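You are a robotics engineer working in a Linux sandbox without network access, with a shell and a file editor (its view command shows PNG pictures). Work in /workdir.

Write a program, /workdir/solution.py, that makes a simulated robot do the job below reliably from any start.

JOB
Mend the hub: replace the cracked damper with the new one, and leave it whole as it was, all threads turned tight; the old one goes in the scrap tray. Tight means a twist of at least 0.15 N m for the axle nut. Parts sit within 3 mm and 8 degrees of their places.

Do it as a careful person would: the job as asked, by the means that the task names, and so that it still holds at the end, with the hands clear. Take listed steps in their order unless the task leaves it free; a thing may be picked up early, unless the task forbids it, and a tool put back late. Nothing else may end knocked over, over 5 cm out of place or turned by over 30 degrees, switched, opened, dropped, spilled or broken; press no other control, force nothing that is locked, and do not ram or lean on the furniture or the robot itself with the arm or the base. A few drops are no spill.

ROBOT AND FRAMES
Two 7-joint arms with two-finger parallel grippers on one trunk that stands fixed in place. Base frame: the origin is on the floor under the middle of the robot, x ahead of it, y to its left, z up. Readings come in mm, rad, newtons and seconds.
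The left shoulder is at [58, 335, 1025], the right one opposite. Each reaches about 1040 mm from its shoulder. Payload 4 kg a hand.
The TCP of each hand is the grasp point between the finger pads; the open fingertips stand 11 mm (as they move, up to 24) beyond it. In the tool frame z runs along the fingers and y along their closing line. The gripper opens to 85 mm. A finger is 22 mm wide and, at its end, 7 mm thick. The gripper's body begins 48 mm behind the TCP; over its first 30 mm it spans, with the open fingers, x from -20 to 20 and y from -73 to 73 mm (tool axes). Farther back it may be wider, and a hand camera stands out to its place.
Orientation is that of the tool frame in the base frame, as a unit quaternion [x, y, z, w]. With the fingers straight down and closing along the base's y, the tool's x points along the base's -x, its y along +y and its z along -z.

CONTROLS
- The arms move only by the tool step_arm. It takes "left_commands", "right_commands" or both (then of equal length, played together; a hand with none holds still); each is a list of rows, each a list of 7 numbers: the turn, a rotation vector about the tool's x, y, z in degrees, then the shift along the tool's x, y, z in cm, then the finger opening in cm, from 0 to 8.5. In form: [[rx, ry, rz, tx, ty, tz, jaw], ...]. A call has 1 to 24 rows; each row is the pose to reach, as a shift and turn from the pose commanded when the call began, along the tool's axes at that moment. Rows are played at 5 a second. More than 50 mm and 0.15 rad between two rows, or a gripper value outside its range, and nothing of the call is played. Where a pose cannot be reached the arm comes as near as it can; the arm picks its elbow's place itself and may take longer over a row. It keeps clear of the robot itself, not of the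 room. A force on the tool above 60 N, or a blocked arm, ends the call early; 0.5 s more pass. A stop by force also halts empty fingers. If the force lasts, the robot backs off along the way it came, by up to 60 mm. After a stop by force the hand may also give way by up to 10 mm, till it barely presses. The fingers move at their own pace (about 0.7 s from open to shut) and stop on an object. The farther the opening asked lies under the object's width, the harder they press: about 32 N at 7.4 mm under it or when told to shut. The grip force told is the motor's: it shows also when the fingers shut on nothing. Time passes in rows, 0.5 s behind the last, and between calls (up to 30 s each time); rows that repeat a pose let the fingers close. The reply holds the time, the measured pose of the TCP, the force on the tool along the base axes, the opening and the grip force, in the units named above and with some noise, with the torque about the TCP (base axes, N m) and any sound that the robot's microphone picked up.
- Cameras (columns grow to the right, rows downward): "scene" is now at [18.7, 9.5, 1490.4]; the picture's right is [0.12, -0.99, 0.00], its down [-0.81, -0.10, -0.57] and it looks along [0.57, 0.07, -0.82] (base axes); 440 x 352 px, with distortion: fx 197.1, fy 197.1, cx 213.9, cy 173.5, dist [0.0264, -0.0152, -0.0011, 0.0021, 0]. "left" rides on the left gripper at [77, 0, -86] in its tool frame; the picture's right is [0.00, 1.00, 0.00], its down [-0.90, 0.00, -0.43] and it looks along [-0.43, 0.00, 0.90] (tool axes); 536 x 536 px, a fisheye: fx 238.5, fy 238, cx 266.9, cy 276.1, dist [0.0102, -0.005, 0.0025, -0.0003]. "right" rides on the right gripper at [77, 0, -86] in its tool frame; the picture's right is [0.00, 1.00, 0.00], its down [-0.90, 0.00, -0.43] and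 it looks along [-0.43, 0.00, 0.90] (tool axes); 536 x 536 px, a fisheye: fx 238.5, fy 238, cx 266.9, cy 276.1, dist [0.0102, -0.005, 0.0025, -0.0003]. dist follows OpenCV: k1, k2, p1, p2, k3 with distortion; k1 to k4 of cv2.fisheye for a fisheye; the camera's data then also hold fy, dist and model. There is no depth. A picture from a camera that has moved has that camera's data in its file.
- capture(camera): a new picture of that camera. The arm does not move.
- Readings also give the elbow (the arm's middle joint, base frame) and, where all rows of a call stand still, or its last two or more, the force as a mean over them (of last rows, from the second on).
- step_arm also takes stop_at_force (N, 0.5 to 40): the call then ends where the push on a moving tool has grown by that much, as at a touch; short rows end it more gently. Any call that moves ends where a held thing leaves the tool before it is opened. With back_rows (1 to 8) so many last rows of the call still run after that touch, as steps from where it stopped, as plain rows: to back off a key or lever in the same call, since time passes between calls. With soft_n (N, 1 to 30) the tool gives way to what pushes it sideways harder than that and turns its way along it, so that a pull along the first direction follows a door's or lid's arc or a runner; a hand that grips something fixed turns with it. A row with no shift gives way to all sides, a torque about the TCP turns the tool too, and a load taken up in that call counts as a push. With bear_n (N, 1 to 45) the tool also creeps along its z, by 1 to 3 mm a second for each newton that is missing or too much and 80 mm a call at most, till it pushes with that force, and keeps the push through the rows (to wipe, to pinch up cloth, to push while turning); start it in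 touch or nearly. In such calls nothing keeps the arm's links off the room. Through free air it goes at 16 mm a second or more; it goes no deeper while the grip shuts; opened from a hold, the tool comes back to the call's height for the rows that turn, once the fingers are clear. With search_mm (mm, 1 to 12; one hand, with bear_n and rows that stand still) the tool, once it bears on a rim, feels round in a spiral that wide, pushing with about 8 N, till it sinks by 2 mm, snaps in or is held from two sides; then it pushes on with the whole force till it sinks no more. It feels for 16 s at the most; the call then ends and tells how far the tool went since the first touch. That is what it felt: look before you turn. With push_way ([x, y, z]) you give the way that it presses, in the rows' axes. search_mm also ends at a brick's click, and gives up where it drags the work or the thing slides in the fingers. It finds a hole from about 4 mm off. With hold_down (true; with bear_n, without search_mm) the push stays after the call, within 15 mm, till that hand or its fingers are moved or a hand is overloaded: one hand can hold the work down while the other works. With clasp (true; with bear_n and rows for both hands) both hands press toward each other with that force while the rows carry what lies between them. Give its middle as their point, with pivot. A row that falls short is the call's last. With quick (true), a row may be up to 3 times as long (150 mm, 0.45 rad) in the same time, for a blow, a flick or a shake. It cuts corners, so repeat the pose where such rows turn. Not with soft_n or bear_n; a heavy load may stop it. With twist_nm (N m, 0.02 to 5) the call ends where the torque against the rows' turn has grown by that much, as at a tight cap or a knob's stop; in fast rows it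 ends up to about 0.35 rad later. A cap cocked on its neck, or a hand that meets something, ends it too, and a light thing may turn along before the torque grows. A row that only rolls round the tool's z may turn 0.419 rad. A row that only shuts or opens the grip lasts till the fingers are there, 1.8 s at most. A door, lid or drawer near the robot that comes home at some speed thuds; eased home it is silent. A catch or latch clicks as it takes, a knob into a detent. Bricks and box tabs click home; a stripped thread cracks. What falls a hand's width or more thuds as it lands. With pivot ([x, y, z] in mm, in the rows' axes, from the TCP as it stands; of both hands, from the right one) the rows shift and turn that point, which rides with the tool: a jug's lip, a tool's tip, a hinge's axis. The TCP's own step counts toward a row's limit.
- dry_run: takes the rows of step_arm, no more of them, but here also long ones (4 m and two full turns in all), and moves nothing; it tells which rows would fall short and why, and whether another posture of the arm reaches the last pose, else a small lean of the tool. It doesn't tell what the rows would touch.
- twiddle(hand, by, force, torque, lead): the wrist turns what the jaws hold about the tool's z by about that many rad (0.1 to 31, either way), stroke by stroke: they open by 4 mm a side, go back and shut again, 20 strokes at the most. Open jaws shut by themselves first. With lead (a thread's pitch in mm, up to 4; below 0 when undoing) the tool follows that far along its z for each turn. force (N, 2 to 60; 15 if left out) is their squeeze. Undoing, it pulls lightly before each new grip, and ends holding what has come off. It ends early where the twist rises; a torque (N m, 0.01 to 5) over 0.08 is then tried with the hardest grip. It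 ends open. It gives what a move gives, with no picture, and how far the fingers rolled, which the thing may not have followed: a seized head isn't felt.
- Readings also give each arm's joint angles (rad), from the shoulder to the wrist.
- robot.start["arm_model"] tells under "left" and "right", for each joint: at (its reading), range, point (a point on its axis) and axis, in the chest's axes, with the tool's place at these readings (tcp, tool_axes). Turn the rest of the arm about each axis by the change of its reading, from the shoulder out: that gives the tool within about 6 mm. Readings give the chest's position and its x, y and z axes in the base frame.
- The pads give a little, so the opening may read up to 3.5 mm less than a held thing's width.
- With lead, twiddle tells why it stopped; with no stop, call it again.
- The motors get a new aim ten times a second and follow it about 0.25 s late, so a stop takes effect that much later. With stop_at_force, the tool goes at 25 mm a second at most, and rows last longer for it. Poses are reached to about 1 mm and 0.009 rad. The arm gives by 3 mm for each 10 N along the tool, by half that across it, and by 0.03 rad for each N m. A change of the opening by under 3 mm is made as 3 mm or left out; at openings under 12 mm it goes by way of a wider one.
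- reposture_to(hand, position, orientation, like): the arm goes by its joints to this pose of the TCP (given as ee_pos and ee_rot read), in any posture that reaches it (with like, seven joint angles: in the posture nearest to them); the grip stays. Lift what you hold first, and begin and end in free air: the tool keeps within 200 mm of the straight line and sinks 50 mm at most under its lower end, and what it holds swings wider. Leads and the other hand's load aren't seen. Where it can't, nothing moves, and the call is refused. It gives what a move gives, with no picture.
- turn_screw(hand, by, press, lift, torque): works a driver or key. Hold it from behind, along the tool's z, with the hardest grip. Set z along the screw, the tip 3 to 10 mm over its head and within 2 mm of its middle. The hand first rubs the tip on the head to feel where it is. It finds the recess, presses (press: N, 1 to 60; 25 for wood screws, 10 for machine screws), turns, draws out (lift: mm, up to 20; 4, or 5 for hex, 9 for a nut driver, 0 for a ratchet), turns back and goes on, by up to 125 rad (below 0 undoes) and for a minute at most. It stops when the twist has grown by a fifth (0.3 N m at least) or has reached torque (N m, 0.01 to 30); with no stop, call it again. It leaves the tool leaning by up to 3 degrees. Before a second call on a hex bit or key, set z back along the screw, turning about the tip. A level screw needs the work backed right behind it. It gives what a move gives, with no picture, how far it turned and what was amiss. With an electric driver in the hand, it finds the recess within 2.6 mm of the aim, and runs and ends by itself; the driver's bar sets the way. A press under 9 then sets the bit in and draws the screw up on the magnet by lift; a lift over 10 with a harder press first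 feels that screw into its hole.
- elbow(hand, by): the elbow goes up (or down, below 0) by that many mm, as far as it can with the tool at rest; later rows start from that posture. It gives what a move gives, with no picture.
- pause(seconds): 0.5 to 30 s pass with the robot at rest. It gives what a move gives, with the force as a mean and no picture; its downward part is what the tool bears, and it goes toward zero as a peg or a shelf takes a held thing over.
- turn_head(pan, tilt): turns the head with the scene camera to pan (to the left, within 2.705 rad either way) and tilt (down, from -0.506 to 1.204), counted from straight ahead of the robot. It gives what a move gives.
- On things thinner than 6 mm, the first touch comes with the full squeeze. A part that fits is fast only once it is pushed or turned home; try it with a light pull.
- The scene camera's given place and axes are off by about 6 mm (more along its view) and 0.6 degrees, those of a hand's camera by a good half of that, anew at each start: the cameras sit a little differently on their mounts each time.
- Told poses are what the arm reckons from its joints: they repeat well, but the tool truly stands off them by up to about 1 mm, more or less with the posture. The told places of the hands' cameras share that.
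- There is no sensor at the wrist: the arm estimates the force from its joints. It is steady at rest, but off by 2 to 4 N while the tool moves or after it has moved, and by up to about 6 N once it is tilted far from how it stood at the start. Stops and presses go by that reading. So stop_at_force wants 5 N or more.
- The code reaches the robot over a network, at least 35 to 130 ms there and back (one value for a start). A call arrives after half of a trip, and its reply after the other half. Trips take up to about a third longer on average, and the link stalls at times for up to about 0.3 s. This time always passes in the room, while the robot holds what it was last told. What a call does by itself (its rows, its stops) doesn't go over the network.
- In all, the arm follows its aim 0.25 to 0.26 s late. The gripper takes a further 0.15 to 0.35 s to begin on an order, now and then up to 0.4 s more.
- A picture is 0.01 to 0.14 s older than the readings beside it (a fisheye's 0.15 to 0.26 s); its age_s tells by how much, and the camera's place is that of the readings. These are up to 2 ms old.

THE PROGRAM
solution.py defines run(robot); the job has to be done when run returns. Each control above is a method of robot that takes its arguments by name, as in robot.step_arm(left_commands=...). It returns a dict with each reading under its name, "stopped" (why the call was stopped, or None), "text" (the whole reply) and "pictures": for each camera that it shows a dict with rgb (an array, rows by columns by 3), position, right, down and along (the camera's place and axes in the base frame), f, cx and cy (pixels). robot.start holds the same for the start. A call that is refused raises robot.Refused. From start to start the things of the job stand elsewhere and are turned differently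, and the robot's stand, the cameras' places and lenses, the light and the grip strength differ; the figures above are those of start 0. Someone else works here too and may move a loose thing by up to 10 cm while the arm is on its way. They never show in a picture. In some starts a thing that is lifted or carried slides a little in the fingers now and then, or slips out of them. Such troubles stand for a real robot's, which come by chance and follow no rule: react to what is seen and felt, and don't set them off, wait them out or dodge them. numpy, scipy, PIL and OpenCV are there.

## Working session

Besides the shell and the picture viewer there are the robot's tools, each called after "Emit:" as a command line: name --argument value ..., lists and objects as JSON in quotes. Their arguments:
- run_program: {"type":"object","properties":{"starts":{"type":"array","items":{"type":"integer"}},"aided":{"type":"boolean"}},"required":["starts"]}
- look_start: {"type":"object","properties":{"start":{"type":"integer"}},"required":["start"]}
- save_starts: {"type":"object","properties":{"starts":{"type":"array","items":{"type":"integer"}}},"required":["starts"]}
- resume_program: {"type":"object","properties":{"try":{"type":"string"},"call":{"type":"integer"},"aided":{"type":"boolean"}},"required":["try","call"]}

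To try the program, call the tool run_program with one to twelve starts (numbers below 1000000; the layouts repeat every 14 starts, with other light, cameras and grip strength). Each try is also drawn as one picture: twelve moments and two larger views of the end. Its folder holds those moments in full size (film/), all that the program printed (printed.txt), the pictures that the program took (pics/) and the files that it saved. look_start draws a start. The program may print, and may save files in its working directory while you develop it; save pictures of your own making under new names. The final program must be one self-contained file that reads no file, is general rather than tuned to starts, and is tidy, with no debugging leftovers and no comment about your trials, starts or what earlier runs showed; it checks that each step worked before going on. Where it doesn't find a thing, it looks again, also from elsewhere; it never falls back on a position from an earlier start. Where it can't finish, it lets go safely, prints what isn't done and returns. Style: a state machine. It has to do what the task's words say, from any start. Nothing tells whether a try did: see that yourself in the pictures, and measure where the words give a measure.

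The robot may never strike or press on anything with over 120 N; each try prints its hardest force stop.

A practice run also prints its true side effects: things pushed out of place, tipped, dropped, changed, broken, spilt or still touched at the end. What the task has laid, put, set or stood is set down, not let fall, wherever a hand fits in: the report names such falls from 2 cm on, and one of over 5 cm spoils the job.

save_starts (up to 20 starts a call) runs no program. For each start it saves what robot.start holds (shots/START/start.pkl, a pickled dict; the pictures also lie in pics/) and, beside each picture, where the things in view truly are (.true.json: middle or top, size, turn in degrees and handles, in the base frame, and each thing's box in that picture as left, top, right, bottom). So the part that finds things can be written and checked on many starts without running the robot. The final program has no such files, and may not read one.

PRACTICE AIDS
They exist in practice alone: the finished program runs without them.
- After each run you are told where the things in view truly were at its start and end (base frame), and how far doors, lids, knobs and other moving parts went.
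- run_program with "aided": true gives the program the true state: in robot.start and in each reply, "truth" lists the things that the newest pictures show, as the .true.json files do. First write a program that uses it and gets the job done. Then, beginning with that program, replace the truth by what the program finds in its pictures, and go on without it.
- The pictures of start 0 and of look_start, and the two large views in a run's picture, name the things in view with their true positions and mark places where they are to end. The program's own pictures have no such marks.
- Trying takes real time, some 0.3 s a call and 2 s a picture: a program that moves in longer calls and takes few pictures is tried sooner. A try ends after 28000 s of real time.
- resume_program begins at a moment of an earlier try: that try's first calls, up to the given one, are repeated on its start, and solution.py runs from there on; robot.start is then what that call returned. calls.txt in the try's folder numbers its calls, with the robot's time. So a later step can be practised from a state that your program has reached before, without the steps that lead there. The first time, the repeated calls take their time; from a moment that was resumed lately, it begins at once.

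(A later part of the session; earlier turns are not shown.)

```bash
cd /workdir; cat dev/p5_job.py
```

```text
# ---------------------------------------------------------------- the job

class Job:
    """The state machine. Each state is a method that returns the next one, or None at the end."""

    def __init__(self, robot):
        self.robot = robot
        self.arms = [Arm(robot, hand) for hand in ("left", "right")]
        self.arm, self.helper = self.arms
        self.bench = None
        self.views = [View(picture) for picture in robot.start["pictures"].values()]
        self.part = None            # the part that the present state works on
        self.held = None            # the part in the fingers
        self.askew = None           # (its pose, the hand's pose) if it was not taken in the working grip
        self.aside = 0.0            # how far it sits off the TCP, along the tool's x
        self.misfit = False         # it would not go home in this grip
        self.helping = False        # the other hand is out to turn the carrier over
        self.lost = {}              # for each missing part, where it was last known to be
        self.hub_yaw = None         # the hand's yaw for work on the axle
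        self.carrier_yaw = None     # the carrier's yaw as it was found
        self.grip_yaw = {}          # the hand's yaw when it set each part down
        self.shunned = []           # spots where a part could not be set down
        self.missed = []            # places and yaws of grips that failed
        self.nut_turns = 0.0        # how far the nut stands off its seat, in turns
        self.nut_tight = self.finished = False
        self.troubles = self.head_turns = 0

    def run(self):
        state = self.find_hub
        for _ in range(MAX_STATES):
            try:
                state = state()
            except Exception as trouble:
                print(f"{state.__name__}: {trouble}")
                self.troubles += 1
                state = self.recover if self.troubles <= MAX_TROUBLES else None
            if state is None:
                break
        self.leave()

    # -- helpers: moving

    def travel_height(self):
        """Where the hand and its load clear everything; a missing carrier may stand on its rim on the hub."""
        hang = self.held.hang if self.held else FINGER_REACH + 1.0
        if self.askew and self.held:
            hang += 0.7 * self.held.radius
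        hub = self.bench.origin[2] + (HUB_FACE + 2 * CARRIER.radius if CARRIER in self.lost else AXLE_TOP)
        return max([hub, *(pose.top for pose in self.bench.loose.values())]) + hang + MOST_SLIDE

    def rise(self):
        """Straight up, as far as the arm's reach allows, to where the hand clears the axle."""
        arm, z = self.arm, self.travel_height()
        for height in (min(z, arm.ceiling()), z):
            if arm.aim[2] < height - 1.0:
                point = arm.within_reach(at_height(arm.aim, height), arm.yaw, arm.lean)
                arm.move(point, step=12.0 if self.held else 30.0)

    def travel(self, point, yaw, jaw=None, lean=0.0):
        """Up, across above everything with the fingers down, into the lean and down to the point."""
        arm = self.arm
        if arm.spare_reach(point, yaw, lean) < -0.5:
            raise Trouble("that place is out of reach")
        self.rise()
        if arm.lean:
            arm.move(arm.within_reach(arm.aim), lean=0.0, step=15.0)
        over = at_height(point, max(point[2], self.travel_height()))
        arm.move(arm.within_reach(over), yaw, 0.0, jaw, step=25.0 if self.held else 35.0)
        if lean:
            arm.move(arm.within_reach(over, yaw, lean), lean=lean, step=15.0)
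        if np.linalg.norm(arm.aim - point) > 1.0:
            arm.move(point, step=20.0)

    def carry(self, point, yaw):
        """Bring the held part over this point, keeping it low so that it would not fall far."""
        arm = self.arm
        if arm.lean or arm.aim[2] > self.travel_height() + 50.0:
            self.travel(arm.within_reach(at_height(point, self.travel_height())), yaw)
        poses = arm.line(at_height(point, arm.aim[2]), yaw, 0.0, step=18.0)
        needs = np.array([self.bench.carry_height(tcp, axes, self.held) for tcp, axes in poses])
        needs = np.minimum(np.maximum.accumulate(needs), np.maximum.accumulate(needs[::-1])[::-1])
        apart = np.abs(np.subtract.outer(*[np.arange(len(poses))] * 2))
        heights = (needs - 30.0 * np.maximum(apart - 1, 0)).max(1)
        arm.move(at_height(arm.aim, heights[0]), step=12.0)
        arm.follow([(at_height(tcp, z), axes) for (tcp, axes), z in zip(poses, heights)])

    def look_round(self, place=None):
        """Three pictures from above a place (the axle, if none), with the wrist turned between them."""
        arm, bench, views = self.arm, self.bench, []
        place = bench.origin if place is None else place
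        point = at_height(place, max(place[2] + SEARCH_HEIGHT, self.travel_height()))
        point = arm.within_reach(point + heading(bench.yaw) * min(0.0, bench.leaflet_distance(point) - 85.0))
        side = 1.0 if arm.wrist_angle(point, arm.yaw) > 0 else -1.0
        for wrist in (110.0 * side, 0.0, -110.0 * side):
            self.travel(point, arm.yaw_for_wrist(point, wrist), None if self.held else WIDE_OPEN)
            views.append(arm.look({None: PAST_FINGERS, CARRIER: PAST_CARRIER}.get(self.held, PAST_LOAD)))
        return views

    def stand_aside(self, arm):
        wrist = np.clip(arm.wrist_angle(arm.aim, arm.yaw), -130.0, 130.0)
        arm.move(arm.home, arm.yaw_for_wrist(arm.home, wrist), 0.0)

    # -- helpers: planning

    def merit(self, tcp, yaw, lean, part):
        """How good a pose of the hand is, by the room round it and the wrist's ease; and that room."""
        gap = self.bench.hand_clearance(tcp, hand_axes(yaw, lean), part)
        strain = self.arm.strain(tcp, yaw)
        return min(gap, 15.0) - 0.02 * strain - max(0.0, strain - 135.0), gap

    def roomiest_yaw(self, tcp, yaws, part):
        return max(yaws, key=lambda yaw: self.merit(tcp, yaw, 0.0, part))

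    def seat_yaw(self, part):
        """On a damper the jaws close along the ring, which keeps the hand off the axle."""
        if part in (OLD, NEW):
            inward = self.bench.pocket + 180.0
            return inward if self.arm.strain(self.bench.seat(part), inward) < 125.0 else self.bench.pocket
        return self.hub_yaw

    def parking_spot(self, part, keep_clear=(), ignored=()):
        """The roomiest place on the mat for a part that the hand reaches with its fingers down; or None."""
        points, gap, inset = self.bench.without(ignored).free_spots(part, keep_clear)
        spare = self.arm.spare_reach(points + (PLATE_TOP + part.hang) * UP)
        if not (spare >= 0).any():
            return None
        merit = np.minimum(gap, 25.0) + 0.15 * np.minimum(inset, 40.0) + 0.1 * np.minimum(spare, 50.0)
        merit -= 0.01 * level_distance(points, self.bench.origin)
        return points[np.where(spare >= 0, merit, -np.inf).argmax()]

    def carrier_spot(self):
        """Where the carrier can be parked, and the fewest loose parts that must first make way for it."""
        for count in range(len(self.bench.loose) + 1):
            for parts in combinations(self.bench.loose, count):
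                spot = self.parking_spot(CARRIER, self.shunned, parts)
                if spot is not None:
                    return spot, parts
        self.shunned = []
        raise Trouble("there is no room for the sprocket carrier")

    def room_for_carrier(self, part):
        """The spots to keep clear when this part is set down."""
        if part is not CARRIER and CARRIER in self.bench.fitted and NEW not in self.bench.fitted:
            return self.shunned + [(self.carrier_spot()[0], CARRIER.radius)]
        return self.shunned

    def strays(self):
        """The loose parts that have to be moved before the work goes on."""
        bench = self.bench
        poses = [pose for part, pose in bench.loose.items() if not (part is OLD and bench.scrapped)]
        perched = [pose.part for pose in poses if pose.bottom > bench.origin[2] + 2.0]
        if bench.fitted >= {CARRIER, OLD}:
            return perched + list(self.carrier_spot()[1])
        # While the carrier is off, the fingers can get at what its sprocket would hang over.
        overhang = 0.0 if CARRIER in bench.fitted else CARRIER.radius + 8.0
        return perched + [pose.part for pose in poses if pose.tilt or (
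            pose.part in STACK[1:] and level_distance(pose.centre, bench.origin) < overhang + pose.part.radius)]

    @staticmethod
    def righting(pose, yaw, lean):
        """For a grip at this yaw and lean: the lean that rights the part most, and the tilt that is left."""
        axis, period = pose.axes[:, 2], 180.0 if pose.part.reversible else 360.0
        if abs(axis @ heading(yaw + 90.0)) > 0.5:
            return lean, pose.tilt
        tip = np.degrees(np.arctan2(axis @ heading(yaw), axis[2])) % period
        finals = [(np.clip(5.0 * round((lean - t) / 5.0), LEAST_LEAN / 2, MOST_LEAN), t) for t in (tip, tip - period)]
        return min(((final, abs(t + final - lean)) for final, t in finals), key=lambda option: option[1])

    def missed_yaws(self, point):
        return [yaw for place, yaw in self.missed if level_distance(place, point) < 10.0]

    def awkward_grip(self, pose):
        """The best way to take a part as it lies: the TCP's place, the yaw and the lean; or None."""
        part, options = pose.part, []
        level = min(pose.tilt, 180.0 - pose.tilt) < 9.0
        step = 15.0 if level else 90.0 if part.reversible and pose.tilt > 70.0 else 180.0
        # The fingertips stop just short of what the part rests on, or of the carrier's plate.
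        up, room = (pose.axes[:, 2], part.waist - CARRIER_PLATE) if part is CARRIER else (UP, part.depth(pose.tilt))
        missed, leans = self.missed_yaws(pose.centre), np.arange(LEAST_LEAN, 41.0, 5.0)
        for turn, lean, aside in grid(np.arange(0.0, 360.0, step), leans, (-8, -5, 0, 5, 8)):
            yaw = pose.toward + turn
            axes = hand_axes(yaw, lean)
            slant = axes[:, 0] @ up
            bite = min((room - 1.5 - FINGER_HALF * abs(slant) + aside * slant) / max(-axes[:, 2] @ up, 0.1), 8.0)
            tcp = pose.centre + axes @ [aside, 0.0, bite - fingertip_reach(part.width)]
            if bite > -1.5 and self.arm.spare_reach(tcp + 25.0 * UP, yaw, lean) > 0:
                final, left = self.righting(pose, yaw, lean)
                merit, gap = self.merit(tcp, yaw, lean, part)
                cost = (0.15 * max(left - 15.0, 0.0) + 0.04 * (abs(lean) + abs(final) + aside ** 2)
                        + 8.0 * sum(abs(wrap(yaw - other, 180.0)) < 25.0 for other in missed))
                options += [(min(merit, 6.0) + min(bite, 4.0) - cost, tcp, yaw, lean)] if gap > -1.0 else []
        return max(options, key=lambda option: option[0])[1:] if options else None

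    def leaning_place(self, offset, lean, tilt):
        """Where the hand can set its load down at this lean and tilt: the TCP's place and the yaw; or None.

        The offset leads from the part's centre to the TCP, in the tool's axes.
        """
        arm, bench, part, options = self.arm, self.bench, self.held, []
        tips = (offset + fingertips(part.width)) @ hand_axes(0.0, lean).T
        height = max(part.depth(tilt), -tips[:, 2].min())
        swings = (-90.0, -60.0, 60.0, 90.0) if abs(lean) > 30.0 else (-90.0, -45.0, 0.0, 45.0, 90.0)
        for spot, gap, inset in list(zip(*bench.free_spots(part, self.room_for_carrier(part))))[::7]:
            if arm.spare_reach(spot + (PLATE_TOP + part.hang) * UP) > 0:
                for yaw in bearing(arm.shoulder - spot) + np.array(swings):
                    tcp = spot + height * UP + hand_axes(yaw, lean) @ offset
                    roomy = min(bench.hand_clearance(tcp, hand_axes(yaw, lean), part), 20.0)
                    spare = arm.spare_reach(np.array([tcp, at_height(tcp, self.travel_height())]), yaw, lean).min()
                    merit = roomy + 0.3 * min(gap, 30.0) + 0.3 * min(inset, 50.0) - 0.03 * abs(spare - 170.0)
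                    options += [(merit, tcp, yaw)] if roomy > 2.0 and spare > 0 else []
        return max(options, key=lambda option: option[0])[1:] if options else None

    # -- helpers: gripping

    def grasp(self, part, tcp, top, slack=2.5):
        """Shut the jaws on the part and lift it clear."""
        self.shut_on(part, tcp, top, slack)
        self.lift(part)

    def shut_on(self, part, tcp, top, slack=2.5):
        """From above the part, whose top is at this height: sink round it and shut the jaws."""
        arm = self.arm
        arm.move(at_height(tcp, min(arm.aim[2], top + FINGER_REACH + 5.0)), step=20.0)
        if arm.feel_down(tcp[2], step=2.5) > tcp[2] + slack:
            raise Trouble(f"the fingers came down on something at the {part.name}")
        arm.set_jaws(0.0)
        if not (arm.gripping and part.width - 5.5 < arm.width < part.width + 9.0):
            raise Trouble(f"the jaws did not shut on the {part.name}")
        self.aside = (tcp - arm.position) @ arm.axes[:, 0]

    def lift(self, part):
        arm, start = self.arm, self.arm.position[2]
        self.held = part
        self.bench.fitted.discard(part)
        self.bench.loose.pop(part, None)
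        arm.move(arm.aim + 20.0 * UP, step=5.0)
        if not arm.gripping or arm.position[2] < start + 3.0:
            self.let_go()
            raise Trouble(f"the {part.name} did not come along")

    def let_go(self):
        """Open the jaws; the part counts as lost until it is seen or felt in its place."""
        part = self.held
        self.lost[part] = at_height(self.arm.position, self.bench.origin[2])
        self.held, self.askew, self.misfit = None, None, False
        self.arm.set_jaws(max(part.opening, self.arm.width + 10.0))

    def lose(self, part):
        if part in self.bench.loose:
            self.lost[part] = self.bench.loose.pop(part).centre

    def note(self, pose):
        self.bench.loose[pose.part] = pose
        self.lost.pop(pose.part, None)

    def see_standing(self, view, part, foot, span):
        """The pose of a part that should stand near `foot`, from a close look; None if it does not."""
        if part is not CARRIER:
            pose = self.bench.refine(Pose.standing(part, foot), [view], (span, span, 0))
            centre = pose.centre + RIM_BIAS * heading(self.arm.yaw)
            return replace(pose, centre=centre) if pose.score > 0.8 * FAINT_FIT else None
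        plate, yaw, score = fit_sprocket(view, foot + CARRIER_PLATE * UP, (span, span, 0))
        pose = Pose.standing(part, plate - CARRIER_PLATE * UP)
        return replace(pose, toward=bolt_yaw(view, plate, yaw), score=score) if score > HOLES_FIT else None

    def set_down(self, foot):
        """From above, stand the held part here; a close view of it, or None if something is in the way."""
        arm, part = self.arm, self.held
< truncated lines 269-447 >
...r it on the mat."""
        part, bench = self.part, self.bench
        if part is CARRIER:
            self.take_stock(self.look_round())
            if self.strays():
                return self.choose
        foot = bench.seat(part)
        self.travel(at_height(foot, self.travel_height()), self.seat_yaw(part), part.opening)
        self.grasp(part, foot + part.hang * UP, foot[2] + part.height)
        return self.choose

    def park(self):
        """Set the held part down on a free spot of the mat; a carrier that finds none goes back on the axle."""
        part = self.held
        spot = self.parking_spot(part, self.room_for_carrier(part))
        if spot is None:
            self.shunned = []
            if part is CARRIER and self.bench.fitted & {OLD, NEW}:
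                return self.fit
            raise Trouble(f"there is no room for the {part.name}")
        yaws = [self.hub_yaw] if part is CARRIER else self.hub_yaw + np.arange(0.0, 360.0, 15.0)
        yaw = self.roomiest_yaw(spot + part.hang * UP, yaws, part)
        self.carry(spot, yaw)
        if self.set_down(spot):
            return self.choose
        self.shunned.append((spot, 10.0))
        return self.survey

    def fetch(self):
        """Look closely at a part that stands upright, and pick it up in the working grip."""
        arm, bench, part = self.arm, self.bench, self.part
        foot = bench.loose[part].foot
        tcp = foot + part.hang * UP
        on_axle = level_distance(foot, bench.origin) < 4.0
        period = 360.0 if part is CARRIER or on_axle else 60.0 if part is NUT else 15.0
        yaws = (self.hub_yaw if on_axle else self.grip_yaw.get(part, self.hub_yaw)) + np.arange(0.0, 360.0, period)
        yaw = self.roomiest_yaw(tcp, yaws, part)
        cramped = not on_axle and bench.hand_clearance(tcp, hand_axes(yaw), part) < 0.0
        if cramped or arm.spare_reach(tcp + 25.0 * UP) < 0.0 or len(self.missed_yaws(foot)) > 1:
            return self.rescue
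        self.travel(arm.within_reach(tcp + LOOK_HEIGHT * UP), yaw, part.opening)
        pose = self.see_standing(arm.look(BETWEEN_FINGERS), part, foot, 12.0)
        if pose is None:
            self.missed.append((foot, yaw))
            self.lose(part)
            return self.choose
        self.note(pose)
        if level_distance(pose.foot, foot) > 6.0:
            return self.fetch
        if part is CARRIER:
            arm.move(yaw=arm.yaw + wrap(pose.toward - arm.yaw, 90.0))
        foot = at_height(bench.origin, foot[2]) if on_axle else pose.foot
        self.grasp(part, foot + part.hang * UP, foot[2] + part.height)
        return self.choose

    def rescue(self):
        """Pick up a part that is tipped over, hemmed in or far off, or else what lies in its way."""
        arm, bench = self.arm, self.bench
        for part in [self.part, *bench.neighbours(bench.loose[self.part])]:
            pose = bench.loose[part]
            grip = self.awkward_grip(pose)
            if grip:
                break
        else:
            return self.drag
        self.part, (tcp, yaw, lean) = part, grip
        self.travel(tcp + 25.0 * UP + max(0.0, min(35.0, arm.spare_reach(tcp + 25.0 * UP, yaw, lean))) * UP,
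                    yaw, part.opening, lean)
        self.askew = (pose, tcp, yaw, lean)
        self.missed.append((pose.centre, yaw))
        self.grasp(part, tcp, pose.centre[2] + min(part.radius, 20.0), slack=7.0)
        self.missed.pop()
        return self.choose

    def drag(self):
        """Where the jaws cannot get round a part, lay the shut fingers on it and draw it into the open."""
        arm, bench, part = self.arm, self.bench, self.part
        pose = bench.loose[part]
        top = at_height(pose.centre, pose.top + FINGER_REACH)
        ways = pose.centre + heading(np.arange(0.0, 360.0, 15.0))[:, None] * np.array([[5.0], [15.0], [30.0]])
        room = np.minimum(bench.clearance(ways, part, above=pose.bottom + 3.0), bench.leaflet_distance(ways))
        merit = np.minimum(room, 40.0).mean(1) - 0.05 * level_distance(ways[:, -1], arm.shoulder)
        pull = ways[merit.argmax(), -1] - pose.centre
        yaw = self.roomiest_yaw(top, bearing(pull) + 90.0 * np.arange(4), part)
        self.travel(at_height(top, self.travel_height()), yaw, 0.0)
        self.lose(part)
        if arm.feel_down(top[2] + 10.0, step=4.0) > top[2] + 12.0:
            raise Trouble(f"the fingers do not get down to the {part.name}")
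        if arm.feel_down(top[2] - 8.0) > top[2] - 6.0:
            arm.play(arm.line(arm.aim + pull, arm.yaw, 0.0, step=3.0), bear_n=5.0)
            arm.resync()
        return self.choose

    def stand_up(self):
        """Set a part that is held askew down on the mat, as nearly upright as there is room for the hand to lean."""
        arm, part = self.arm, self.held
        pose, gripped, yaw, lean = self.askew
        best, tilt = self.righting(pose, yaw, lean)
        for short in np.arange(0.0, abs(best) + 1.0, 5.0):
            final = best - np.sign(best) * short
            place = self.leaning_place((gripped - pose.centre) @ hand_axes(yaw, lean), final, tilt + short)
            if place:
                break
        else:
            self.shunned = []
            raise Trouble(f"there is no room to stand the {part.name} up")
        tcp, yaw = place
        self.travel(tcp + 35.0 * UP, yaw, lean=final)
        if arm.feel_down(tcp[2] - 3.0) > tcp[2] + 14.0:
            self.shunned.append((tcp, 25.0))
            raise Trouble(f"the {part.name} met something above the mat")
        self.let_go()
        return self.choose

    def take_by_pins(self):
        """Pick up a carrier that lies upside down."""
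        arm, pose = self.arm, self.bench.loose[CARRIER]
        tcp = at_height(pose.centre, pose.bottom + UPTURNED.hang)
        self.travel(arm.within_reach(tcp + LOOK_HEIGHT * UP), arm.yaw_for_wrist(tcp), UPTURNED.opening)
        view = arm.look(BETWEEN_FINGERS)
        plate, yaw, score = fit_sprocket(view, at_height(tcp, pose.bottom + UPTURNED_PLATE), (12, 12, 0))
        if score < HOLES_FIT:
            raise Trouble("the upturned carrier does not show")
        arm.move(yaw=arm.yaw + wrap(pin_yaw(view, plate, yaw) + 45.0 - arm.yaw, 90.0))
        self.shut_on(UPTURNED, at_height(plate, tcp[2]), pose.bottom + CARRIER.height)
        self.misfit = True
        self.lift(CARRIER)
        return self.hand_over

    def hand_over(self):
        """In front of the chest, the other hand takes the carrier by its rim and rolls it over."""
        arm, helper = self.arm, self.helper
        axes = np.column_stack([AHEAD, np.cross(arm.outward, AHEAD), arm.outward])
        rim = arm.meeting - (FLANGE_RADIUS + 3.0 + FINGER_REACH) * arm.outward
        helper.set_jaws(50.0)
        helper.reposture(rim - STAND_OFF * arm.outward, axes, LEVEL_POSTURE)
        self.helping = True
        self.travel(arm.meeting + (UPTURNED.hang - UPTURNED_PLATE + 1.0) * UP, bearing(-arm.outward))
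        helper.aim_axes = axes
        helper.shift(rim - helper.position, step=15.0)
        helper.set_jaws(0.0)
        if not helper.pinching:
            raise Trouble("the other hand did not get hold of the carrier")
        self.let_go()
        arm.move(arm.meeting + TURNING_ROOM * UP, step=15.0)
        helper.play([(rim, axes @ frame(-angle * axes[2, 1])) for angle in np.linspace(0.0, 180.0, 24)])
        return self.take_back

    def take_back(self):
        """Take the carrier from the other hand in the working grip, if it is still there."""
        arm = self.arm
        if not self.helper.pinching:
            return self.dismiss_helper
        arm.move(arm.meeting + TURNING_ROOM * UP, bearing(-arm.outward), jaw=CARRIER.opening)
        view = arm.look(BETWEEN_FINGERS)
        plate, yaw, score = fit_sprocket(view, arm.meeting, (24, 24, 8))
        if score < CLEAR_FIT:
            raise Trouble("the carrier does not show in the other hand")
        yaws = arm.yaw + (bolt_yaw(view, plate, yaw) - arm.yaw) % 90.0 - np.array([0.0, 90.0])
        arm.move(yaw=min(yaws, key=lambda y: arm.strain(plate, y)))
        foot = plate - CARRIER_PLATE * UP
        self.shut_on(CARRIER, foot + (CARRIER.hang + 2.0) * UP, foot[2] + CARRIER.height)
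        self.held, self.misfit = CARRIER, True
        del self.lost[CARRIER]
        return self.dismiss_helper

    def dismiss_helper(self):
        """The other hand opens, draws back from the carrier and goes home."""
        helper, outward = self.helper, self.arm.outward
        helper.set_jaws(30.0)
        helper.shift(((self.arm.meeting - helper.aim) @ outward - CARRIER.radius - STAND_OFF) * outward, step=25.0)
        helper.go_home()
        self.helping = False
        return self.choose

    def scrap(self):
        """Stand the cracked damper in the middle of the tray."""
        bench = self.bench
        middle, along = bench.tray
        tcp = middle + (TRAY_FLOOR + OLD.hang) * UP
        yaw = self.roomiest_yaw(tcp, along + 90.0 * np.arange(4), OLD)
        self.carry(middle, yaw)
        view = self.set_down(middle + TRAY_FLOOR * UP)
        if not (view and bench.tray_floor_shows(view)):
            bench.tray = None
        return self.choose

    def fit(self):
        """Lower the held part onto the axle, or into the pocket, till it is home."""
        arm, bench, part = self.arm, self.bench, self.held
        seat = bench.seat(part) + (THREAD_PITCH * THREAD_TURNS if part is NUT else 0.0) * UP
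        mouth = bench.origin[2] + {NEW: HUB_FACE, CARRIER: AXLE_TOP - 14.0}.get(part, AXLE_TOP)
        self.carry(seat, self.seat_yaw(part))
        self.misfit = True
        offset, turn = self.see_carrier_held() if part is CARRIER else (self.aside * arm.axes[:, 0], 0.0)
        tcp = seat + part.hang * UP - frame(turn) @ offset
        entry = mouth + tcp[2] - seat[2]
        arm.move(at_height(tcp, min(arm.aim[2], entry + 16.0)), arm.yaw + turn, step=20.0)
        z = arm.feel_down(entry - 6.0)
        if z > entry - 3.0:
            z = arm.feel_for_hole(5.0)
        if tcp[2] + 22.0 < z < entry - 3.0:
            arm.feel_down(tcp[2] + 20.0, step=4.0)
        z = arm.feel_down(tcp[2] - 4.0)
        if tcp[2] + 8.0 < z < entry - 3.0:
            # It has caught on the axle's shoulder, or the carrier's pins stand on the dampers.
            if part is CARRIER and z < tcp[2] + 22.0:
                arm.wiggle()
            else:
                arm.feel_for_hole(2.0)
            z = arm.feel_down(tcp[2] - 4.0)
        if z > tcp[2] + (5.0 if part is NUT else 8.0):
            raise Trouble(f"the {part.name} stopped {z - tcp[2]:.0f} mm short of its seat")
        if part is not NUT:
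            self.let_go()
            return self.feel_seat
        self.held, self.misfit, self.nut_turns = None, False, THREAD_TURNS
        bench.fitted.add(NUT)
        return self.choose

    def see_carrier_held(self):
        """The carrier's offset in the fingers, and the turn that brings its pins over the dampers."""
        arm = self.arm
        plate = arm.position + (CARRIER_PLATE - CARRIER.hang) * UP
        yaws = arm.yaw + np.arange(-21.0, 22.0, 3.0)
        seen, yaw, score = fit_sprocket(arm.look(), plate - 4.0 * UP, (8, 8, 12), yaws, facing=arm.yaw + 180.0)
        if score < CLEAR_FIT:
            raise Trouble("the sprocket does not show in the fingers")
        return seen - plate, wrap(self.carrier_yaw - yaw, 90.0)

    def feel_seat(self):
        """Touch the top of the part just fitted, to feel that it is there and fully down."""
        arm, part = self.arm, self.part
        top = self.bench.seat(part)[2] + part.height + FINGER_REACH
        arm.move(at_height(arm.aim, top + 11.0), step=10.0)
        arm.set_jaws(2 * AXLE_RADIUS + 5.0)
        proud = arm.feel_down(top - 5.0) - top
        arm.move(at_height(arm.aim, top + 11.0))
        if abs(proud) > 2.0:
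            raise Trouble(f"the {part.name} is felt {proud:+.0f} mm off its seat")
        del self.lost[part]
        self.bench.fitted.add(part)
        return self.choose

    def tighten(self):
        """Run the nut down; it is tight when the twist rises after the thread's full length."""
        for _ in range(MAX_ROUNDS):
            self.reach_nut()
            stop, turns = self.arm.twiddle(1, NUT_TORQUE)
            self.nut_turns -= turns
            if "torque" in stop:
                self.nut_tight = self.nut_turns < 1.0
                return self.choose if self.nut_tight else self.undo_nut
            if self.nut_turns < -THREAD_TURNS / 2:
                break
        self.bench.fitted.discard(NUT)
        self.lost[NUT] = self.bench.origin
        raise Trouble("the nut turns without getting tight")

    def check(self):
        """Let go of the nut, and see once more that the cracked damper is in the tray."""
        self.arm.set_jaws(NUT.opening)
        self.take_stock(self.look_round())
        self.finished = self.bench.scrapped
        return None if self.finished else self.choose

    def recover(self):
        """After a trouble: free the fingers, get clear, and doubt the part that was being handled."""
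        arm = self.arm
        if self.bench is None or self.bench.white is None:
            return self.look_elsewhere
        if self.held and not arm.gripping:
            self.let_go()
        if self.helping:
            return self.dismiss_helper if self.held else self.take_back
        if not self.held and self.part:
            self.askew = None
            arm.set_jaws(max(self.part.opening, arm.width))
            self.lose(self.part)
        self.rise()
        return self.choose

    def leave(self):
        """Set down what is still held, take the hand away and say how things stand."""
        for step in (self.unload, self.rise, lambda: self.stand_aside(self.arm)) if self.bench else ():
            try:
                step()
            except Exception as trouble:
                print(f"leaving: {trouble}")
        if self.finished:
            print("The hub is mended.")
            return
        bench = self.bench or Bench(np.zeros(3), 0.0)
        undone = [f"the {part.name} is not fitted" for part in (NEW, *STACK) if part not in bench.fitted]
        undone += ["the nut is not tightened"] * (not self.nut_tight)
        undone += ["the cracked damper is not in the tray"] * (not bench.scrapped)
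        print(f"Not done: {'; '.join(undone) or 'the last look at the work'}.")

    def unload(self):
        arm = self.arm
        if self.held and arm.gripping:
            spot = self.parking_spot(self.held)
            if spot is not None:
                over = spot + (CARRY_HEIGHT + self.held.hang + self.held.radius) * UP
                self.travel(arm.within_reach(over), arm.yaw)
            arm.feel_down(self.bench.origin[2] + FINGER_REACH - 5.0, step=3.0)
        self.held = None
        arm.set_jaws(max(arm.width + 12.0 * arm.gripping, NUT.opening))


def run(robot):
    Job(robot).run()
```

```bash
cd /workdir; sed -n 266,450p dev/p5_job.py
```

```text
    def set_down(self, foot):
        """From above, stand the held part here; a close view of it, or None if something is in the way."""
        arm, part = self.arm, self.held
        tcp = foot + part.hang * UP
        arm.move(tcp + CARRY_HEIGHT * UP, step=20.0)
        arm.feel_down(tcp[2] + MOST_SLIDE, step=4.0)
        early = arm.feel_down(tcp[2] - 5.0) - tcp[2]
        if early > MOST_SLIDE:
            return None
        # After an early touch it has either slid in the fingers or stands on something.
        self.grip_yaw[part], doubtful = arm.yaw, self.misfit or early > 8.0
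        self.let_go()
        arm.move(arm.within_reach(tcp + LOOK_HEIGHT * UP), step=15.0)
        view = arm.look(BETWEEN_FINGERS)
        pose = self.see_standing(view, part, foot, 8.0)
        if pose and not doubtful:
            self.note(pose)
        return view

    def reach_nut(self):
        """Bring the fingers round the nut, at the height that its turns have brought it to."""
        arm = self.arm
        lift = THREAD_PITCH * np.clip(self.nut_turns, 0.0, THREAD_TURNS)
        tcp = self.bench.seat(NUT) + (NUT.hang - 0.5 + lift) * UP
        if np.linalg.norm(arm.aim - tcp) < 10.0:
            arm.move(tcp)
            return
        self.travel(tcp + 20.0 * UP, self.hub_yaw, NUT.opening)
        if arm.feel_down(tcp[2], step=2.5) > tcp[2] + 2.5:
            raise Trouble("the fingers came down on something at the nut")

    # -- states: finding things

    def find_hub(self):
        for guess in hub_candidates(self.views):
            self.arm, self.helper = sorted(self.arms, key=lambda a: level_distance(guess, a.shoulder))
            arm = self.arm
            self.stand_aside(self.helper)
            arm.go_home()
            stand = guess - 80.0 * heading(bearing(guess - arm.shoulder))
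            stand = arm.within_reach(at_height(stand, BENCH_GUESS + 330.0))
            arm.move(stand, arm.yaw_for_wrist(stand), jaw=WIDE_OPEN)
            overview = arm.look()
            for middle in [*hub_candidates([overview]), guess]:
                plate, yaw, score = fit_sprocket(overview, middle, (12, 12, 12))
                if score > HOLES_FIT:
                    self.bench, self.views = Bench(plate - PLATE_TOP * UP, yaw), [overview]
                    return self.measure_hub
        return self.look_elsewhere

    def look_elsewhere(self):
        pans = (0.0, 0.8, -0.8)
        if self.head_turns == len(pans):
            return None
        for arm in self.arms:
            self.stand_aside(arm)
        self.robot.turn_head(pan=pans[self.head_turns], tilt=0.9)
        self.head_turns += 1
        self.views = [View(self.robot.capture(camera=name)["pictures"][name]) for name in ("scene", "left", "right")]
        return self.find_hub

    def measure_hub(self):
        """Fix the hub's place and the camera's mount from all round, and the height by touch."""
        arm, bench = self.arm, self.bench
        views = self.look_round() + self.views
        sightings = []
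        for view in views:
            plate, yaw, _ = fit_sprocket(view, bench.above(PLATE_TOP), (14, 14, 8), [bench.yaw])
            sightings += sight_holes(view, plate, yaw)
        if len(sightings) < 16:
            raise Trouble("the sprocket's holes do not show well")
        _, plate, yaw, _ = calibrate(sightings, bench.above(PLATE_TOP), bench.yaw, 20.0)
        yaws = bolt_yaw(views[1], plate, yaw) + 90.0 * np.arange(4)
        self.hub_yaw = self.carrier_yaw = min(yaws, key=lambda y: arm.strain(plate, y))

        top = plate[2] - PLATE_TOP + AXLE_TOP + FINGER_REACH
        arm.move(at_height(plate, top + 18.0), self.hub_yaw, jaw=0.0)
        touched = arm.feel_down(top - 20.0)
        arm.move(at_height(plate, touched + 18.0))
        if touched < top - 17.0:
            raise Trouble("the axle was not felt")
        arm.mount, plate, _, misfit = calibrate(sightings, plate + (touched - top) * UP, yaw, 0.05)
        if misfit > 1.0:
            raise Trouble("the views of the hub disagree")
        bench.origin, bench.yaw = plate - PLATE_TOP * UP, self.hub_yaw
        bench.measure_mat(views)
        self.lost[NEW] = bench.origin
        self.take_stock(views)
        return self.choose

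    def take_stock(self, views):
        """Bring the places of the tray and the loose parts up to date, and go after the lost ones."""
        bench = self.bench
        bench.find_tray(views)
        for part, pose in list(bench.loose.items()):
            if 0.0 < bench.refine(pose, views, (3, 3, 0), (1.0,)).score < FAINT_FIT / 2:
                self.lose(part)
        for part in sorted(self.lost, key=lambda p: -p.radius):
            for guess in bench.guesses(part, views)[:3]:
                pose = bench.pose_near(part, self.look_round(guess.centre), guess.centre, 8.0)
                if bench.convincing(pose):
                    self.note(pose)
                    break

    def survey(self):
        """Look for what is missing: first where it was, then at the axle's tip, then from all over the mat."""
        bench = self.bench
        corners = bench.origin + grid(*np.transpose([bench.low + 60.0, bench.high - 60.0])) @ frame(bench.yaw).T
        for place in [*self.lost.values(), bench.above(AXLE_TOP), bench.origin, *corners]:
            self.take_stock(self.look_round(place))
            if bench.tray and not self.lost:
                return self.choose
        self.troubles += MAX_TROUBLES // 2
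        raise Trouble(f"not found: {', '.join(part.name for part in self.lost) or 'scrap tray'}")

    def find_cracked(self):
        """With the carrier off: which of the four dampers is the brown, cracked one."""
        arm, bench = self.arm, self.bench
        self.travel(at_height(bench.origin, self.travel_height()), self.hub_yaw, jaw=WIDE_OPEN)
        view = arm.look()
        stump = replace(OLD, body=((OLD.radius, HUB_FACE - OLD.seat, OLD.height),))
        dampers = []
        for direction in self.carrier_yaw + 45.0 + 90.0 * np.arange(4):
            foot = bench.above(OLD.seat) + POCKET_RING * heading(direction)
            points, tangents = Pose.standing(stump, foot).outline(view.eye)
            foot = foot + best_shift(lambda s: view.edge_score(points, tangents, s), (3, 3, 0))[0]
            red = np.median(view.colours(circle(foot + OLD.height * UP, 11.0)[0])[:, 1])
            dampers.append((red, wrap(bearing(foot - bench.origin) - direction), direction))
        dampers.sort()
        if dampers[-1][0] - dampers[-2][0] < 0.08:
            self.hub_yaw = min((self.hub_yaw - 90.0, self.hub_yaw + 90.0), key=lambda y: arm.strain(bench.origin, y))
            raise Trouble("no damper stands out as the cracked one")
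        turn = float(np.median([d[1] for d in dampers]))
        self.carrier_yaw += turn
        bench.pocket = dampers[-1][2] + turn
        return self.choose

    # -- states: handling

    def choose(self):
        """The next step, from where the parts are."""
        bench = self.bench
        if self.askew:
            return self.stand_up
        if self.lost or bench.tray is None:
            return self.survey
        strays = self.strays()
        if NEW in bench.fitted and bench.scrapped:
            wanted = next((part for part in STACK if part not in bench.fitted), None)
        elif OLD in bench.fitted:
            wanted = next((part for part in STACK[::-1] if part in bench.fitted), OLD)
        else:
            wanted = NEW if bench.scrapped else OLD
        self.part = self.held or next(iter(strays), wanted)
        if self.held:
            if self.held is not wanted or self.misfit or strays or OLD in bench.fitted:
                return self.park
            return self.scrap if wanted is OLD else self.fit
        if self.part is None:
            return self.check if self.nut_tight else self.tighten
        if self.part is NUT and NUT in bench.loose and bench.threaded(bench.loose[NUT]):
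            self.nut_turns = THREAD_TURNS       # it has dropped onto the axle, where the thread catches it
        elif self.part in bench.loose:
            tilt = bench.loose[self.part].tilt
            return self.take_by_pins if self.part is CARRIER and tilt > 135.0 else self.rescue if tilt else self.fetch
        if self.part is OLD and bench.pocket is None:
            return self.find_cracked
        return self.undo_nut if self.part is NUT else self.take_off

    def undo_nut(self):
        for attempt in range(MAX_ROUNDS):
            self.reach_nut()
            stop, turns = self.arm.twiddle(-1, 0.6 + 0.2 * attempt)
            self.nut_turns += turns
            if "come off" in stop:
                self.aside = 0.0
                self.lift(NUT)
                return self.choose
        raise Trouble("the nut does not come off")

    def take_off(self):
        """Lift a part off the hub; the carrier only once there is room for it on the mat."""
        part, bench = self.part, self.bench
        if part is CARRIER:
            self.take_stock(self.look_round())
```

```bash
cd /workdir; cat dev/p4_bench.py
```

```text
# ---------------------------------------------------------------- the bench

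class Bench:
    """What is known of the bench: the hub's place, the mat, the tray and the parts."""

    def __init__(self, origin, yaw):
        self.origin = origin    # on the axle's line, at the height of the bench top
        self.yaw = yaw          # along the hub's foot; toward the leaflet once the mat is measured
        self.low, self.high = np.full(2, -100.0), np.full(2, 100.0)
        self.white = None       # the mat's colour
        self.tray = None        # (middle, yaw of its long side)
        self.fitted = {OLD, *STACK}
        self.loose = {}         # the pose of each part that lies about
        self.pocket = None      # the direction from the axle in which the cracked damper sat

    # -- the lie of the land

    def above(self, height):
        return self.origin + height * UP

    def local(self, points):
        return (points - self.origin) @ frame(self.yaw)

    def seat(self, part):
        aside = POCKET_RING * heading(self.pocket) if part in (OLD, NEW) else 0.0
        return self.above(part.seat) + aside

    def pockets(self):
        """Where the hub's dampers stand, under the carrier's bolts; an empty pocket is left out."""
        start = self.yaw + 45.0 if self.pocket is None else self.pocket
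        return self.origin + POCKET_RING * heading(start + 90.0 * np.arange(0 if self.fitted & {OLD, NEW} else 1, 4))

    def mat_points(self, step, margin=0.0):
        """A raster over the mat; the margin widens it on all sides but the leaflet's."""
        xs = np.arange(self.low[0] - margin, self.high[0] + min(margin, 10.0), step)
        ys = np.arange(self.low[1] - margin, self.high[1] + margin, step)
        return (self.origin + grid(xs, ys) @ frame(self.yaw).T).reshape(len(xs), len(ys), 3)

    def hub_body(self):
        """The hub with what is now on its axle, as stacked cylinders; the axle comes last."""
        stack = [(r, part.seat + bottom, part.seat + top)
                 for part in STACK if part in self.fitted for r, bottom, top in part.body]
        return [(HUB_RADIUS, 0.0, HUB_FACE), *stack, (AXLE_RADIUS, HUB_FACE, AXLE_TOP)]

    def obstacles(self, points, skip=None):
        """For each thing on the bench: its level distance from the points, and its height."""
        for radius, _, top in self.hub_body():
            yield level_distance(points, self.origin) - radius, top
        yield box_distance(points, self.origin, self.yaw, FOOT_HALF), FOOT_TOP
        radius, top = (BOLT_RADIUS, BOLT_TOP) if CARRIER in self.fitted else (OLD.radius, OLD.seat + OLD.height)
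        for middle in self.pockets():
            yield level_distance(points, middle) - radius, top
        if self.tray:
            outside = box_distance(points, *self.tray, TRAY_HALF)
            yield outside, TRAY_FLOOR
            yield np.abs(outside + 1.0) - 2.0, TRAY_RIM
        for part, pose in self.loose.items():
            if part != skip:
                for radius, _, top in part.body if pose.tilt == 0 else [(part.radius + 4, 0, 2 * part.radius)]:
                    yield level_distance(points, pose.centre) - radius, pose.bottom - self.origin[2] + top

    def clearance(self, points, skip=None, above=0.0):
        """Level distance from the points to the nearest thing that stands higher than `above`."""
        return np.min([distance for distance, top in self.obstacles(points, skip) if self.origin[2] + top > above], 0)

    def support(self, points, skip=None):
        """The height of what a thing would come to rest on at these points."""
        tops = [np.where((distance < 0) & (top < AXLE_TOP), top, 0.0) for distance, top in self.obstacles(points, skip)]
        return self.origin[2] + np.max(tops, 0)

    def leaflet_distance(self, points):
        local = self.local(points)
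        return self.high[0] - 5.0 + LEAFLET_LEAN * local[..., 2] - local[..., 0]

    def inset(self, points):
        """How far points lie inside the mat's edges."""
        local = self.local(points)[..., :2]
        return np.minimum(local - self.low, self.high - local).min(-1)

    def on_mat(self, points):
        return self.inset(points) > -15.0

    def threaded(self, pose):
        """Whether the axle runs through a part that lies so."""
        return level_distance(pose.centre, self.origin) < 4.0 + 0.1 * pose.part.radius and abs(pose.axes[2, 2]) > 0.8

    @property
    def scrapped(self):
        """Whether the cracked damper is known to lie in the tray."""
        pose = self.loose.get(OLD)
        return (pose is not None and self.tray is not None and box_distance(pose.centre, *self.tray, TRAY_HALF) < -8.0
                and pose.bottom < self.origin[2] + TRAY_FLOOR + 8.0)

    def hand_clearance(self, tcp, axes, part):
        """The least gap between the hand, as it shuts on a part here, and anything that stands above its tips."""
        tips = tcp + np.vstack([fingertips(gap) for gap in np.linspace(part.width, part.opening, 3)]) @ axes.T
        rest = tcp + hand_shape(part.opening) @ axes.T
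        points, lowest = np.vstack([tips, rest]), tips[:, 2].min()
        gaps = [np.maximum(distance, points[:, 2] - self.origin[2] - top).min()
                for distance, top in self.obstacles(points, part) if self.origin[2] + top > lowest + 1.5]
        low = points[points[:, 2] < self.origin[2] + 290.0]
        return float(min(rest[:, 2].min() - lowest + 5.0, self.leaflet_distance(low).min() + 10.0, *gaps))

    def carry_height(self, tcp, axes, part):
        """The least height of the TCP over this place at which the hand and its load clear everything."""
        load = [circle(part.hang * UP, radius, 32)[0] for radius in np.arange(part.radius, 0.0, -10.0)]
        points = at_height(tcp, self.origin[2]) + np.vstack([*load, hand_shape(part.width)]) @ axes.T
        tops = np.max([np.where(distance < CARRY_GAP, top + MOST_SLIDE, CARRY_HEIGHT)
                       for distance, top in self.obstacles(points)], 0)
        over_things = (tops + self.origin[2] - points[:, 2]).max()
        past_leaflet = -self.leaflet_distance(points).min() / LEAFLET_LEAN
        return self.origin[2] + max(over_things, min(past_leaflet, AXLE_TOP + part.hang))

    def neighbours(self, pose):
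        """The loose parts that lie close to this one, the nearest first."""
        gaps = {part: level_distance(other.centre, pose.centre) - part.radius - pose.part.radius
                for part, other in self.loose.items() if part is not pose.part}
        return sorted((part for part in gaps if gaps[part] < 30.0), key=gaps.get)

    def without(self, parts):
        """The bench as it would be with these loose parts taken away."""
        bench = copy(self)
        bench.loose = {part: pose for part, pose in self.loose.items() if part not in parts}
        return bench

    def free_spots(self, part, keep_clear):
        """Points of the mat on which a part can stand: with the gap round it, and the way to the edge."""
        points = self.mat_points(5.0).reshape(-1, 3)
        room = part.radius if part is CARRIER else part.opening / 2 + 10
        footing = 42.0 if part is CARRIER else part.radius + 8.0
        gap = np.minimum(self.clearance(points, skip=part), self.leaflet_distance(points + 15 * UP)) - room
        for middle, radius in keep_clear:
            gap = np.minimum(gap, level_distance(points, middle) - radius - part.radius)
        inset = self.inset(points) - footing
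        good = (gap >= 0) & (inset >= 0)
        return points[good], gap[good], inset[good]

    # -- seeing

    def shows(self, view, points):
        return view.covers(points) & ~hidden(points, view.eye, self.hub_body(), self.origin)

    def measure_mat(self, views):
        """Find the mat's four edges and its colour, and the side where the printed leaflet stands."""
        distances, across = np.arange(76.0, 330.0, 2.0), np.arange(-72.0, 73.0, 4.0)
        edges, busy = [], []
        for side in range(4):
            strip = self.origin + grid(distances, across) @ frame(self.yaw + 90.0 * side).T
            strip = strip.reshape(len(distances), len(across), 3)
            rises, sharpness = [], []
            for view in views:
                _, red, yellow = np.moveaxis(view.colours(strip), -1, 0)
                blocked = (yellow > 0.6) | ~self.shows(view, strip)
                blocked = cv2.dilate(blocked.astype(np.uint8), np.ones((9, 5), np.uint8)) > 0
                rises.append(np.ma.array(np.roll(red + yellow, -2, 0) - np.roll(red + yellow, 2, 0), mask=blocked))
                sharpness.append(np.ma.array(view.sharpness(strip), mask=blocked))
            rises = np.ma.hstack(rises)
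            rise = np.where(rises.count(1) >= 15, np.ma.median(rises, 1).filled(0), 0)[2:-2]
            if rise.max() < 0.09:
                raise Trouble("an edge of the mat does not show")
            first = int(np.argmax(rise >= 0.09))
            index = first + int(rise[first:first + 4].argmax()) + 2
            edges.append(distances[index])
            beyond = np.ma.hstack(sharpness)[index + 15:index + 55].compressed()
            busy.append(np.minimum(beyond, 8.0).mean() if beyond.size else 0.0)
        back = int(np.argmax(busy))
        edges = np.roll(edges, -back)
        self.yaw += 90.0 * back
        self.high, self.low = edges[:2], -edges[2:]
        points = self.mat_points(8.0)
        self.white = np.median(np.vstack([view.colours(points)[self.shows(view, points)] for view in views]), 0)

    def find_tray(self, views):
        """Place the tray by its yellow, then by its rim; False where it does not show."""
        step = 3.0
        plane = self.mat_points(step, margin=130.0) + TRAY_RIM / 2 * UP
        votes = sum((view.colours(plane)[..., 2] > 0.62) & self.shows(view, plane) for view in views)
        mask = cv2.morphologyEx((votes > 0).astype(np.uint8), cv2.MORPH_OPEN, np.ones((3, 3), np.uint8))
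        blobs = cv2.findContours(mask, cv2.RETR_EXTERNAL, cv2.CHAIN_APPROX_SIMPLE)[0]
        if not blobs:
            return False
        blob = cv2.convexHull(max(blobs, key=cv2.contourArea))
        if cv2.contourArea(blob) * step ** 2 < 2 * TRAY_HALF.prod():
            return False
        corners = plane[blob[:, 0, 1], blob[:, 0, 0], :2].astype(np.float32)
        middle, _, slant = cv2.minAreaRect(corners)
        middle = at_height(middle, self.origin[2] + TRAY_RIM)

        def attempt(yaw):
            points, tangents = rectangle(middle, yaw, TRAY_HALF)
            sights = [(view, self.shows(view, points)) for view in views]
            total = max(sum(seen.sum() for _, seen in sights), len(points))
            shift, score = best_shift(
                lambda s: sum((v.edge_score(points[seen], tangents[seen], s) * seen.sum() / total
                               for v, seen in sights if seen.any()), np.zeros(len(s))), (16, 16, 0), steps=(1.5,))
            return score, yaw, middle + shift

        score, yaw, middle = max((attempt(slant + quarter + turn) for quarter in (0, 90)
                                  for turn in np.arange(-15, 16, 3)), key=lambda a: a[0])
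        if score > TRAY_FIT:
            self.tray = (at_height(middle, self.origin[2]), yaw)
        return score > TRAY_FIT

    def tray_floor_shows(self, view):
        """Whether the tray's yellow floor lies round the place where its middle should be."""
        ring = circle(self.tray[0] + TRAY_FLOOR * UP, 25.0)[0]
        return view.has_colour(YELLOW + self.white, ring).mean() > 0.7

    def refine(self, pose, views, span, steps=(1.0, 0.25)):
        """The pose, shifted within +-span to where the pictures show the part best."""
        skin, limits, sights = pose.skin(), pose.part.colour + self.white, []
        for view in views:
            points, tangents = pose.outline(view.eye)
            seen = self.shows(view, points)
            if seen.mean() > 0.55:
                sights.append((view, points[seen], tangents[seen]))

        def match(shifts):
            total = np.zeros(len(shifts))
            for view, points, tangents in sights:
                coloured = view.has_colour(limits, shifts[:, None] + skin).mean(1)
                total += view.shape_score(points, tangents, shifts) * np.minimum(0.2 + 1.6 * coloured, 1.0)
            return total / (len(sights) + 0.15)

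        shift, score = best_shift(match, span, steps)
        return replace(pose, centre=pose.centre + shift, score=score) if sights else replace(pose, score=0.0)

    def hints(self, part, views, points, count, least_views):
        """Of these points, the few round which the pictures show the part's colour and some edges."""
        skins = points[:, None] + Pose(part, np.zeros(3)).skin()
        total, witnesses = np.zeros(len(points)), np.zeros(len(points))
        for view in views:
            seen = self.shows(view, points)
            likeness = view.has_colour(part.colour + self.white, skins) * view.sample(view.texture, skins)
            total += seen * likeness.mean(1)
            witnesses += seen
        merit, found = total / (np.maximum(witnesses, least_views) + 0.15), []
        while len(found) < count and merit.max() > 0.04:
            found.append(points[merit.argmax()])
            merit[np.linalg.norm(points - found[-1], axis=1) < 16.0] = 0.0
        return found

    def propped_carrier(self, views):
        """The place where the pictures best show the carrier on its rim, leaning against the axle's tip."""
        poses, flange = [], CARRIER.waist - CARRIER.body[0][1]
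        for toward, tilt, _ in grid(np.arange(0.0, 360.0, 15.0), (45.0, 55.0, 65.0, 75.0)):
            height, (cos, sin, _) = HUB_FACE + CARRIER.depth(tilt), heading(tilt)
            centre = self.above(height) + (AXLE_RADIUS + (flange + (AXLE_TOP - height) * cos) / sin) * heading(toward)
            poses.append(self.refine(Pose(CARRIER, centre, toward, tilt), views, (4, 4, 4), (2.0,)))
        return max(poses, key=lambda p: p.score).centre

    def pose_near(self, part, views, centre, span):
        """The likeliest pose of a part near this point: resting flat, or propped against something."""
        def all_round(point, tilt, step):
            last = 1 if tilt % 180 == 0 else 180 if part.reversible and tilt == 90 else 360
            return [Pose(part, point, toward, tilt) for toward in range(0, last, step)]

        floor, poses = self.support(centre, skip=part), [Pose(part, centre)]
        for tilt in part.rests:
            tries = [self.refine(pose, views, (span, span, 0), (2.0,))
                     for pose in all_round(at_height(centre, floor + part.depth(tilt)), tilt, 20)]
            poses.append(self.polish(max(tries, key=lambda p: p.score), views, free=False))
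        if self.clearance(centre, skip=part) < part.radius + span:
            tries = [self.refine(pose, views, (span, span, span), (span / 2,))
                     for tilt in range(0, max(part.rests[-1], 30) + 1, 30) for pose in all_round(centre, tilt, 45)]
            for pose in sorted(tries, key=lambda p: (self.threaded(p) and p.tilt > 90.0, -p.score))[:3]:
                pose = self.polish(pose, views, free=True)
                level = 0.0 if pose.tilt < 9.0 else 180.0 if pose.tilt > 171.0 else pose.tilt
                poses.append(replace(pose, score=0.9 * pose.score, tilt=level))
        pose = max((replace(p, score=p.score * self.plausibility(p)) for p in poses), key=lambda p: p.score)
        return self.right_way_up(pose, views) if part is SHIELD and not self.threaded(pose) else pose

    @staticmethod
    def right_way_up(pose, views):
        """A shield has the same outline both ways up; a bevel round its upper face tells that it is upright."""
        axis = pose.axes[:, 2]
        if abs(axis[2]) < 0.7:
            return pose
        axes, middle = pose.axes * np.sign(axis[2]), pose.foot + SHIELD.height / 2 * axis

        def edge(radius):
            points, tangents = circle(SHIELD.height / 2 * UP, radius, 36)
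            return sum(v.edge_score(middle + points @ axes.T, tangents @ axes.T, np.zeros((1, 3)))[0] for v in views)

        if (edge(15.5) > 2.5 * edge(12.0)) == (axis[2] > 0):
            return pose
        return replace(pose, centre=2 * middle - pose.centre, toward=pose.toward + 180.0, tilt=180.0 - pose.tilt)

    def polish(self, pose, views, free):
        """Improve a pose by ever smaller steps; unless `free`, its tilt and height stay."""
        for turn, shift in ((12.0, 1.5), (6.0, 1.0), (3.0, 0.5)):
            if free:
                tries = [pose.nudged(t) for t in grid((-turn, 0, turn), (-turn, 0, turn))]
            else:
                tries = [replace(pose, toward=pose.toward + t) for t in ((0, -turn, turn) if pose.tilt % 180 else (0,))]
            span = (shift, shift, shift if free else 0)
            pose = max((self.refine(p, views, span, (shift,)) for p in tries), key=lambda p: p.score)
        return pose

    def guesses(self, part, views):
        """Poses in which the pictures may show a part, on the bench or on the hub; the likeliest first."""
        ground = self.mat_points(4.0, margin=120.0).reshape(-1, 3)
        ground = ground[level_distance(ground, self.origin) > HUB_RADIUS]
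        ground[:, 2] = self.support(ground, skip=part) + part.waist
        across = np.arange(-80.0, 81.0, 4.0)
        air = self.origin + grid(across, across, np.arange(HUB_FACE, AXLE_TOP + 20.0, 6.0))
        over = air[:, 2] - self.support(air, skip=part)
        air = air[(over > 2.0) & ((over < part.waist + 25.0) | (level_distance(air, self.origin) < 9.0))]
        hints = (self.hints(part, views, ground[self.on_mat(ground)], 7, 1)
                 + self.hints(part, views, ground[~self.on_mat(ground)], 4, 2) + self.hints(part, views, air, 7, 2))
        hints += [self.propped_carrier(views)] if part is CARRIER else []
        found = []
        for pose in sorted((self.pose_near(part, views, hint, 6.0) for hint in hints), key=lambda p: -p.score):
            if pose.score > 0.8 * FAINT_FIT and all(np.linalg.norm(pose.centre - p.centre) > 15.0 for p in found):
                found.append(pose)
        return found

    def convincing(self, pose):
        """Whether the pictures show a part well enough; on the bare mat even a faint outline is no chance match."""
        if pose.part is CARRIER:
            return pose.score > TOOTHED_FIT
        room = min(self.clearance(pose.centre, skip=pose.part), self.inset(pose.centre)) - pose.part.radius
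        return pose.score > (FAINT_FIT if room > 8.0 else CLEAR_FIT)

    def plausibility(self, pose):
        """Zero if the part would float, be inside a thing or be upturned on the axle; low where it seldom rests."""
        points, bottom = pose.skin(), pose.bottom - self.origin[2]
        if self.threaded(pose) and pose.tilt > 90.0:
            return 0.0
        highest = AXLE_TOP - 2.0 if self.threaded(pose) else SHIELD.seat + 2.0
        heights = points[:, 2] - self.origin[2]
        under_rim = (heights < HUB_FACE) & (level_distance(points, self.origin) > FOOT_HALF)
        inside = [(distance < -1.0) & (heights < top - 2.0) & ~(under_rim & (top >= HUB_FACE))
                  for distance, top in self.obstacles(points, skip=pose.part)]
        if not -2.0 - 0.1 * pose.part.radius < bottom < highest or np.any(inside, 0).mean() > 0.12:
            return 0.0
        others = [other.centre for other in self.loose.values() if other.part not in (pose.part, CARRIER)]
        others += [] if CARRIER in self.fitted else list(self.pockets())
        perched = pose.part.radius <= OLD.radius and any(level_distance(pose.centre, at) < 15.0 for at in others)
        return 0.6 if pose.part is not CARRIER and (perched or not self.on_mat(pose.centre)) else 1.0
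```

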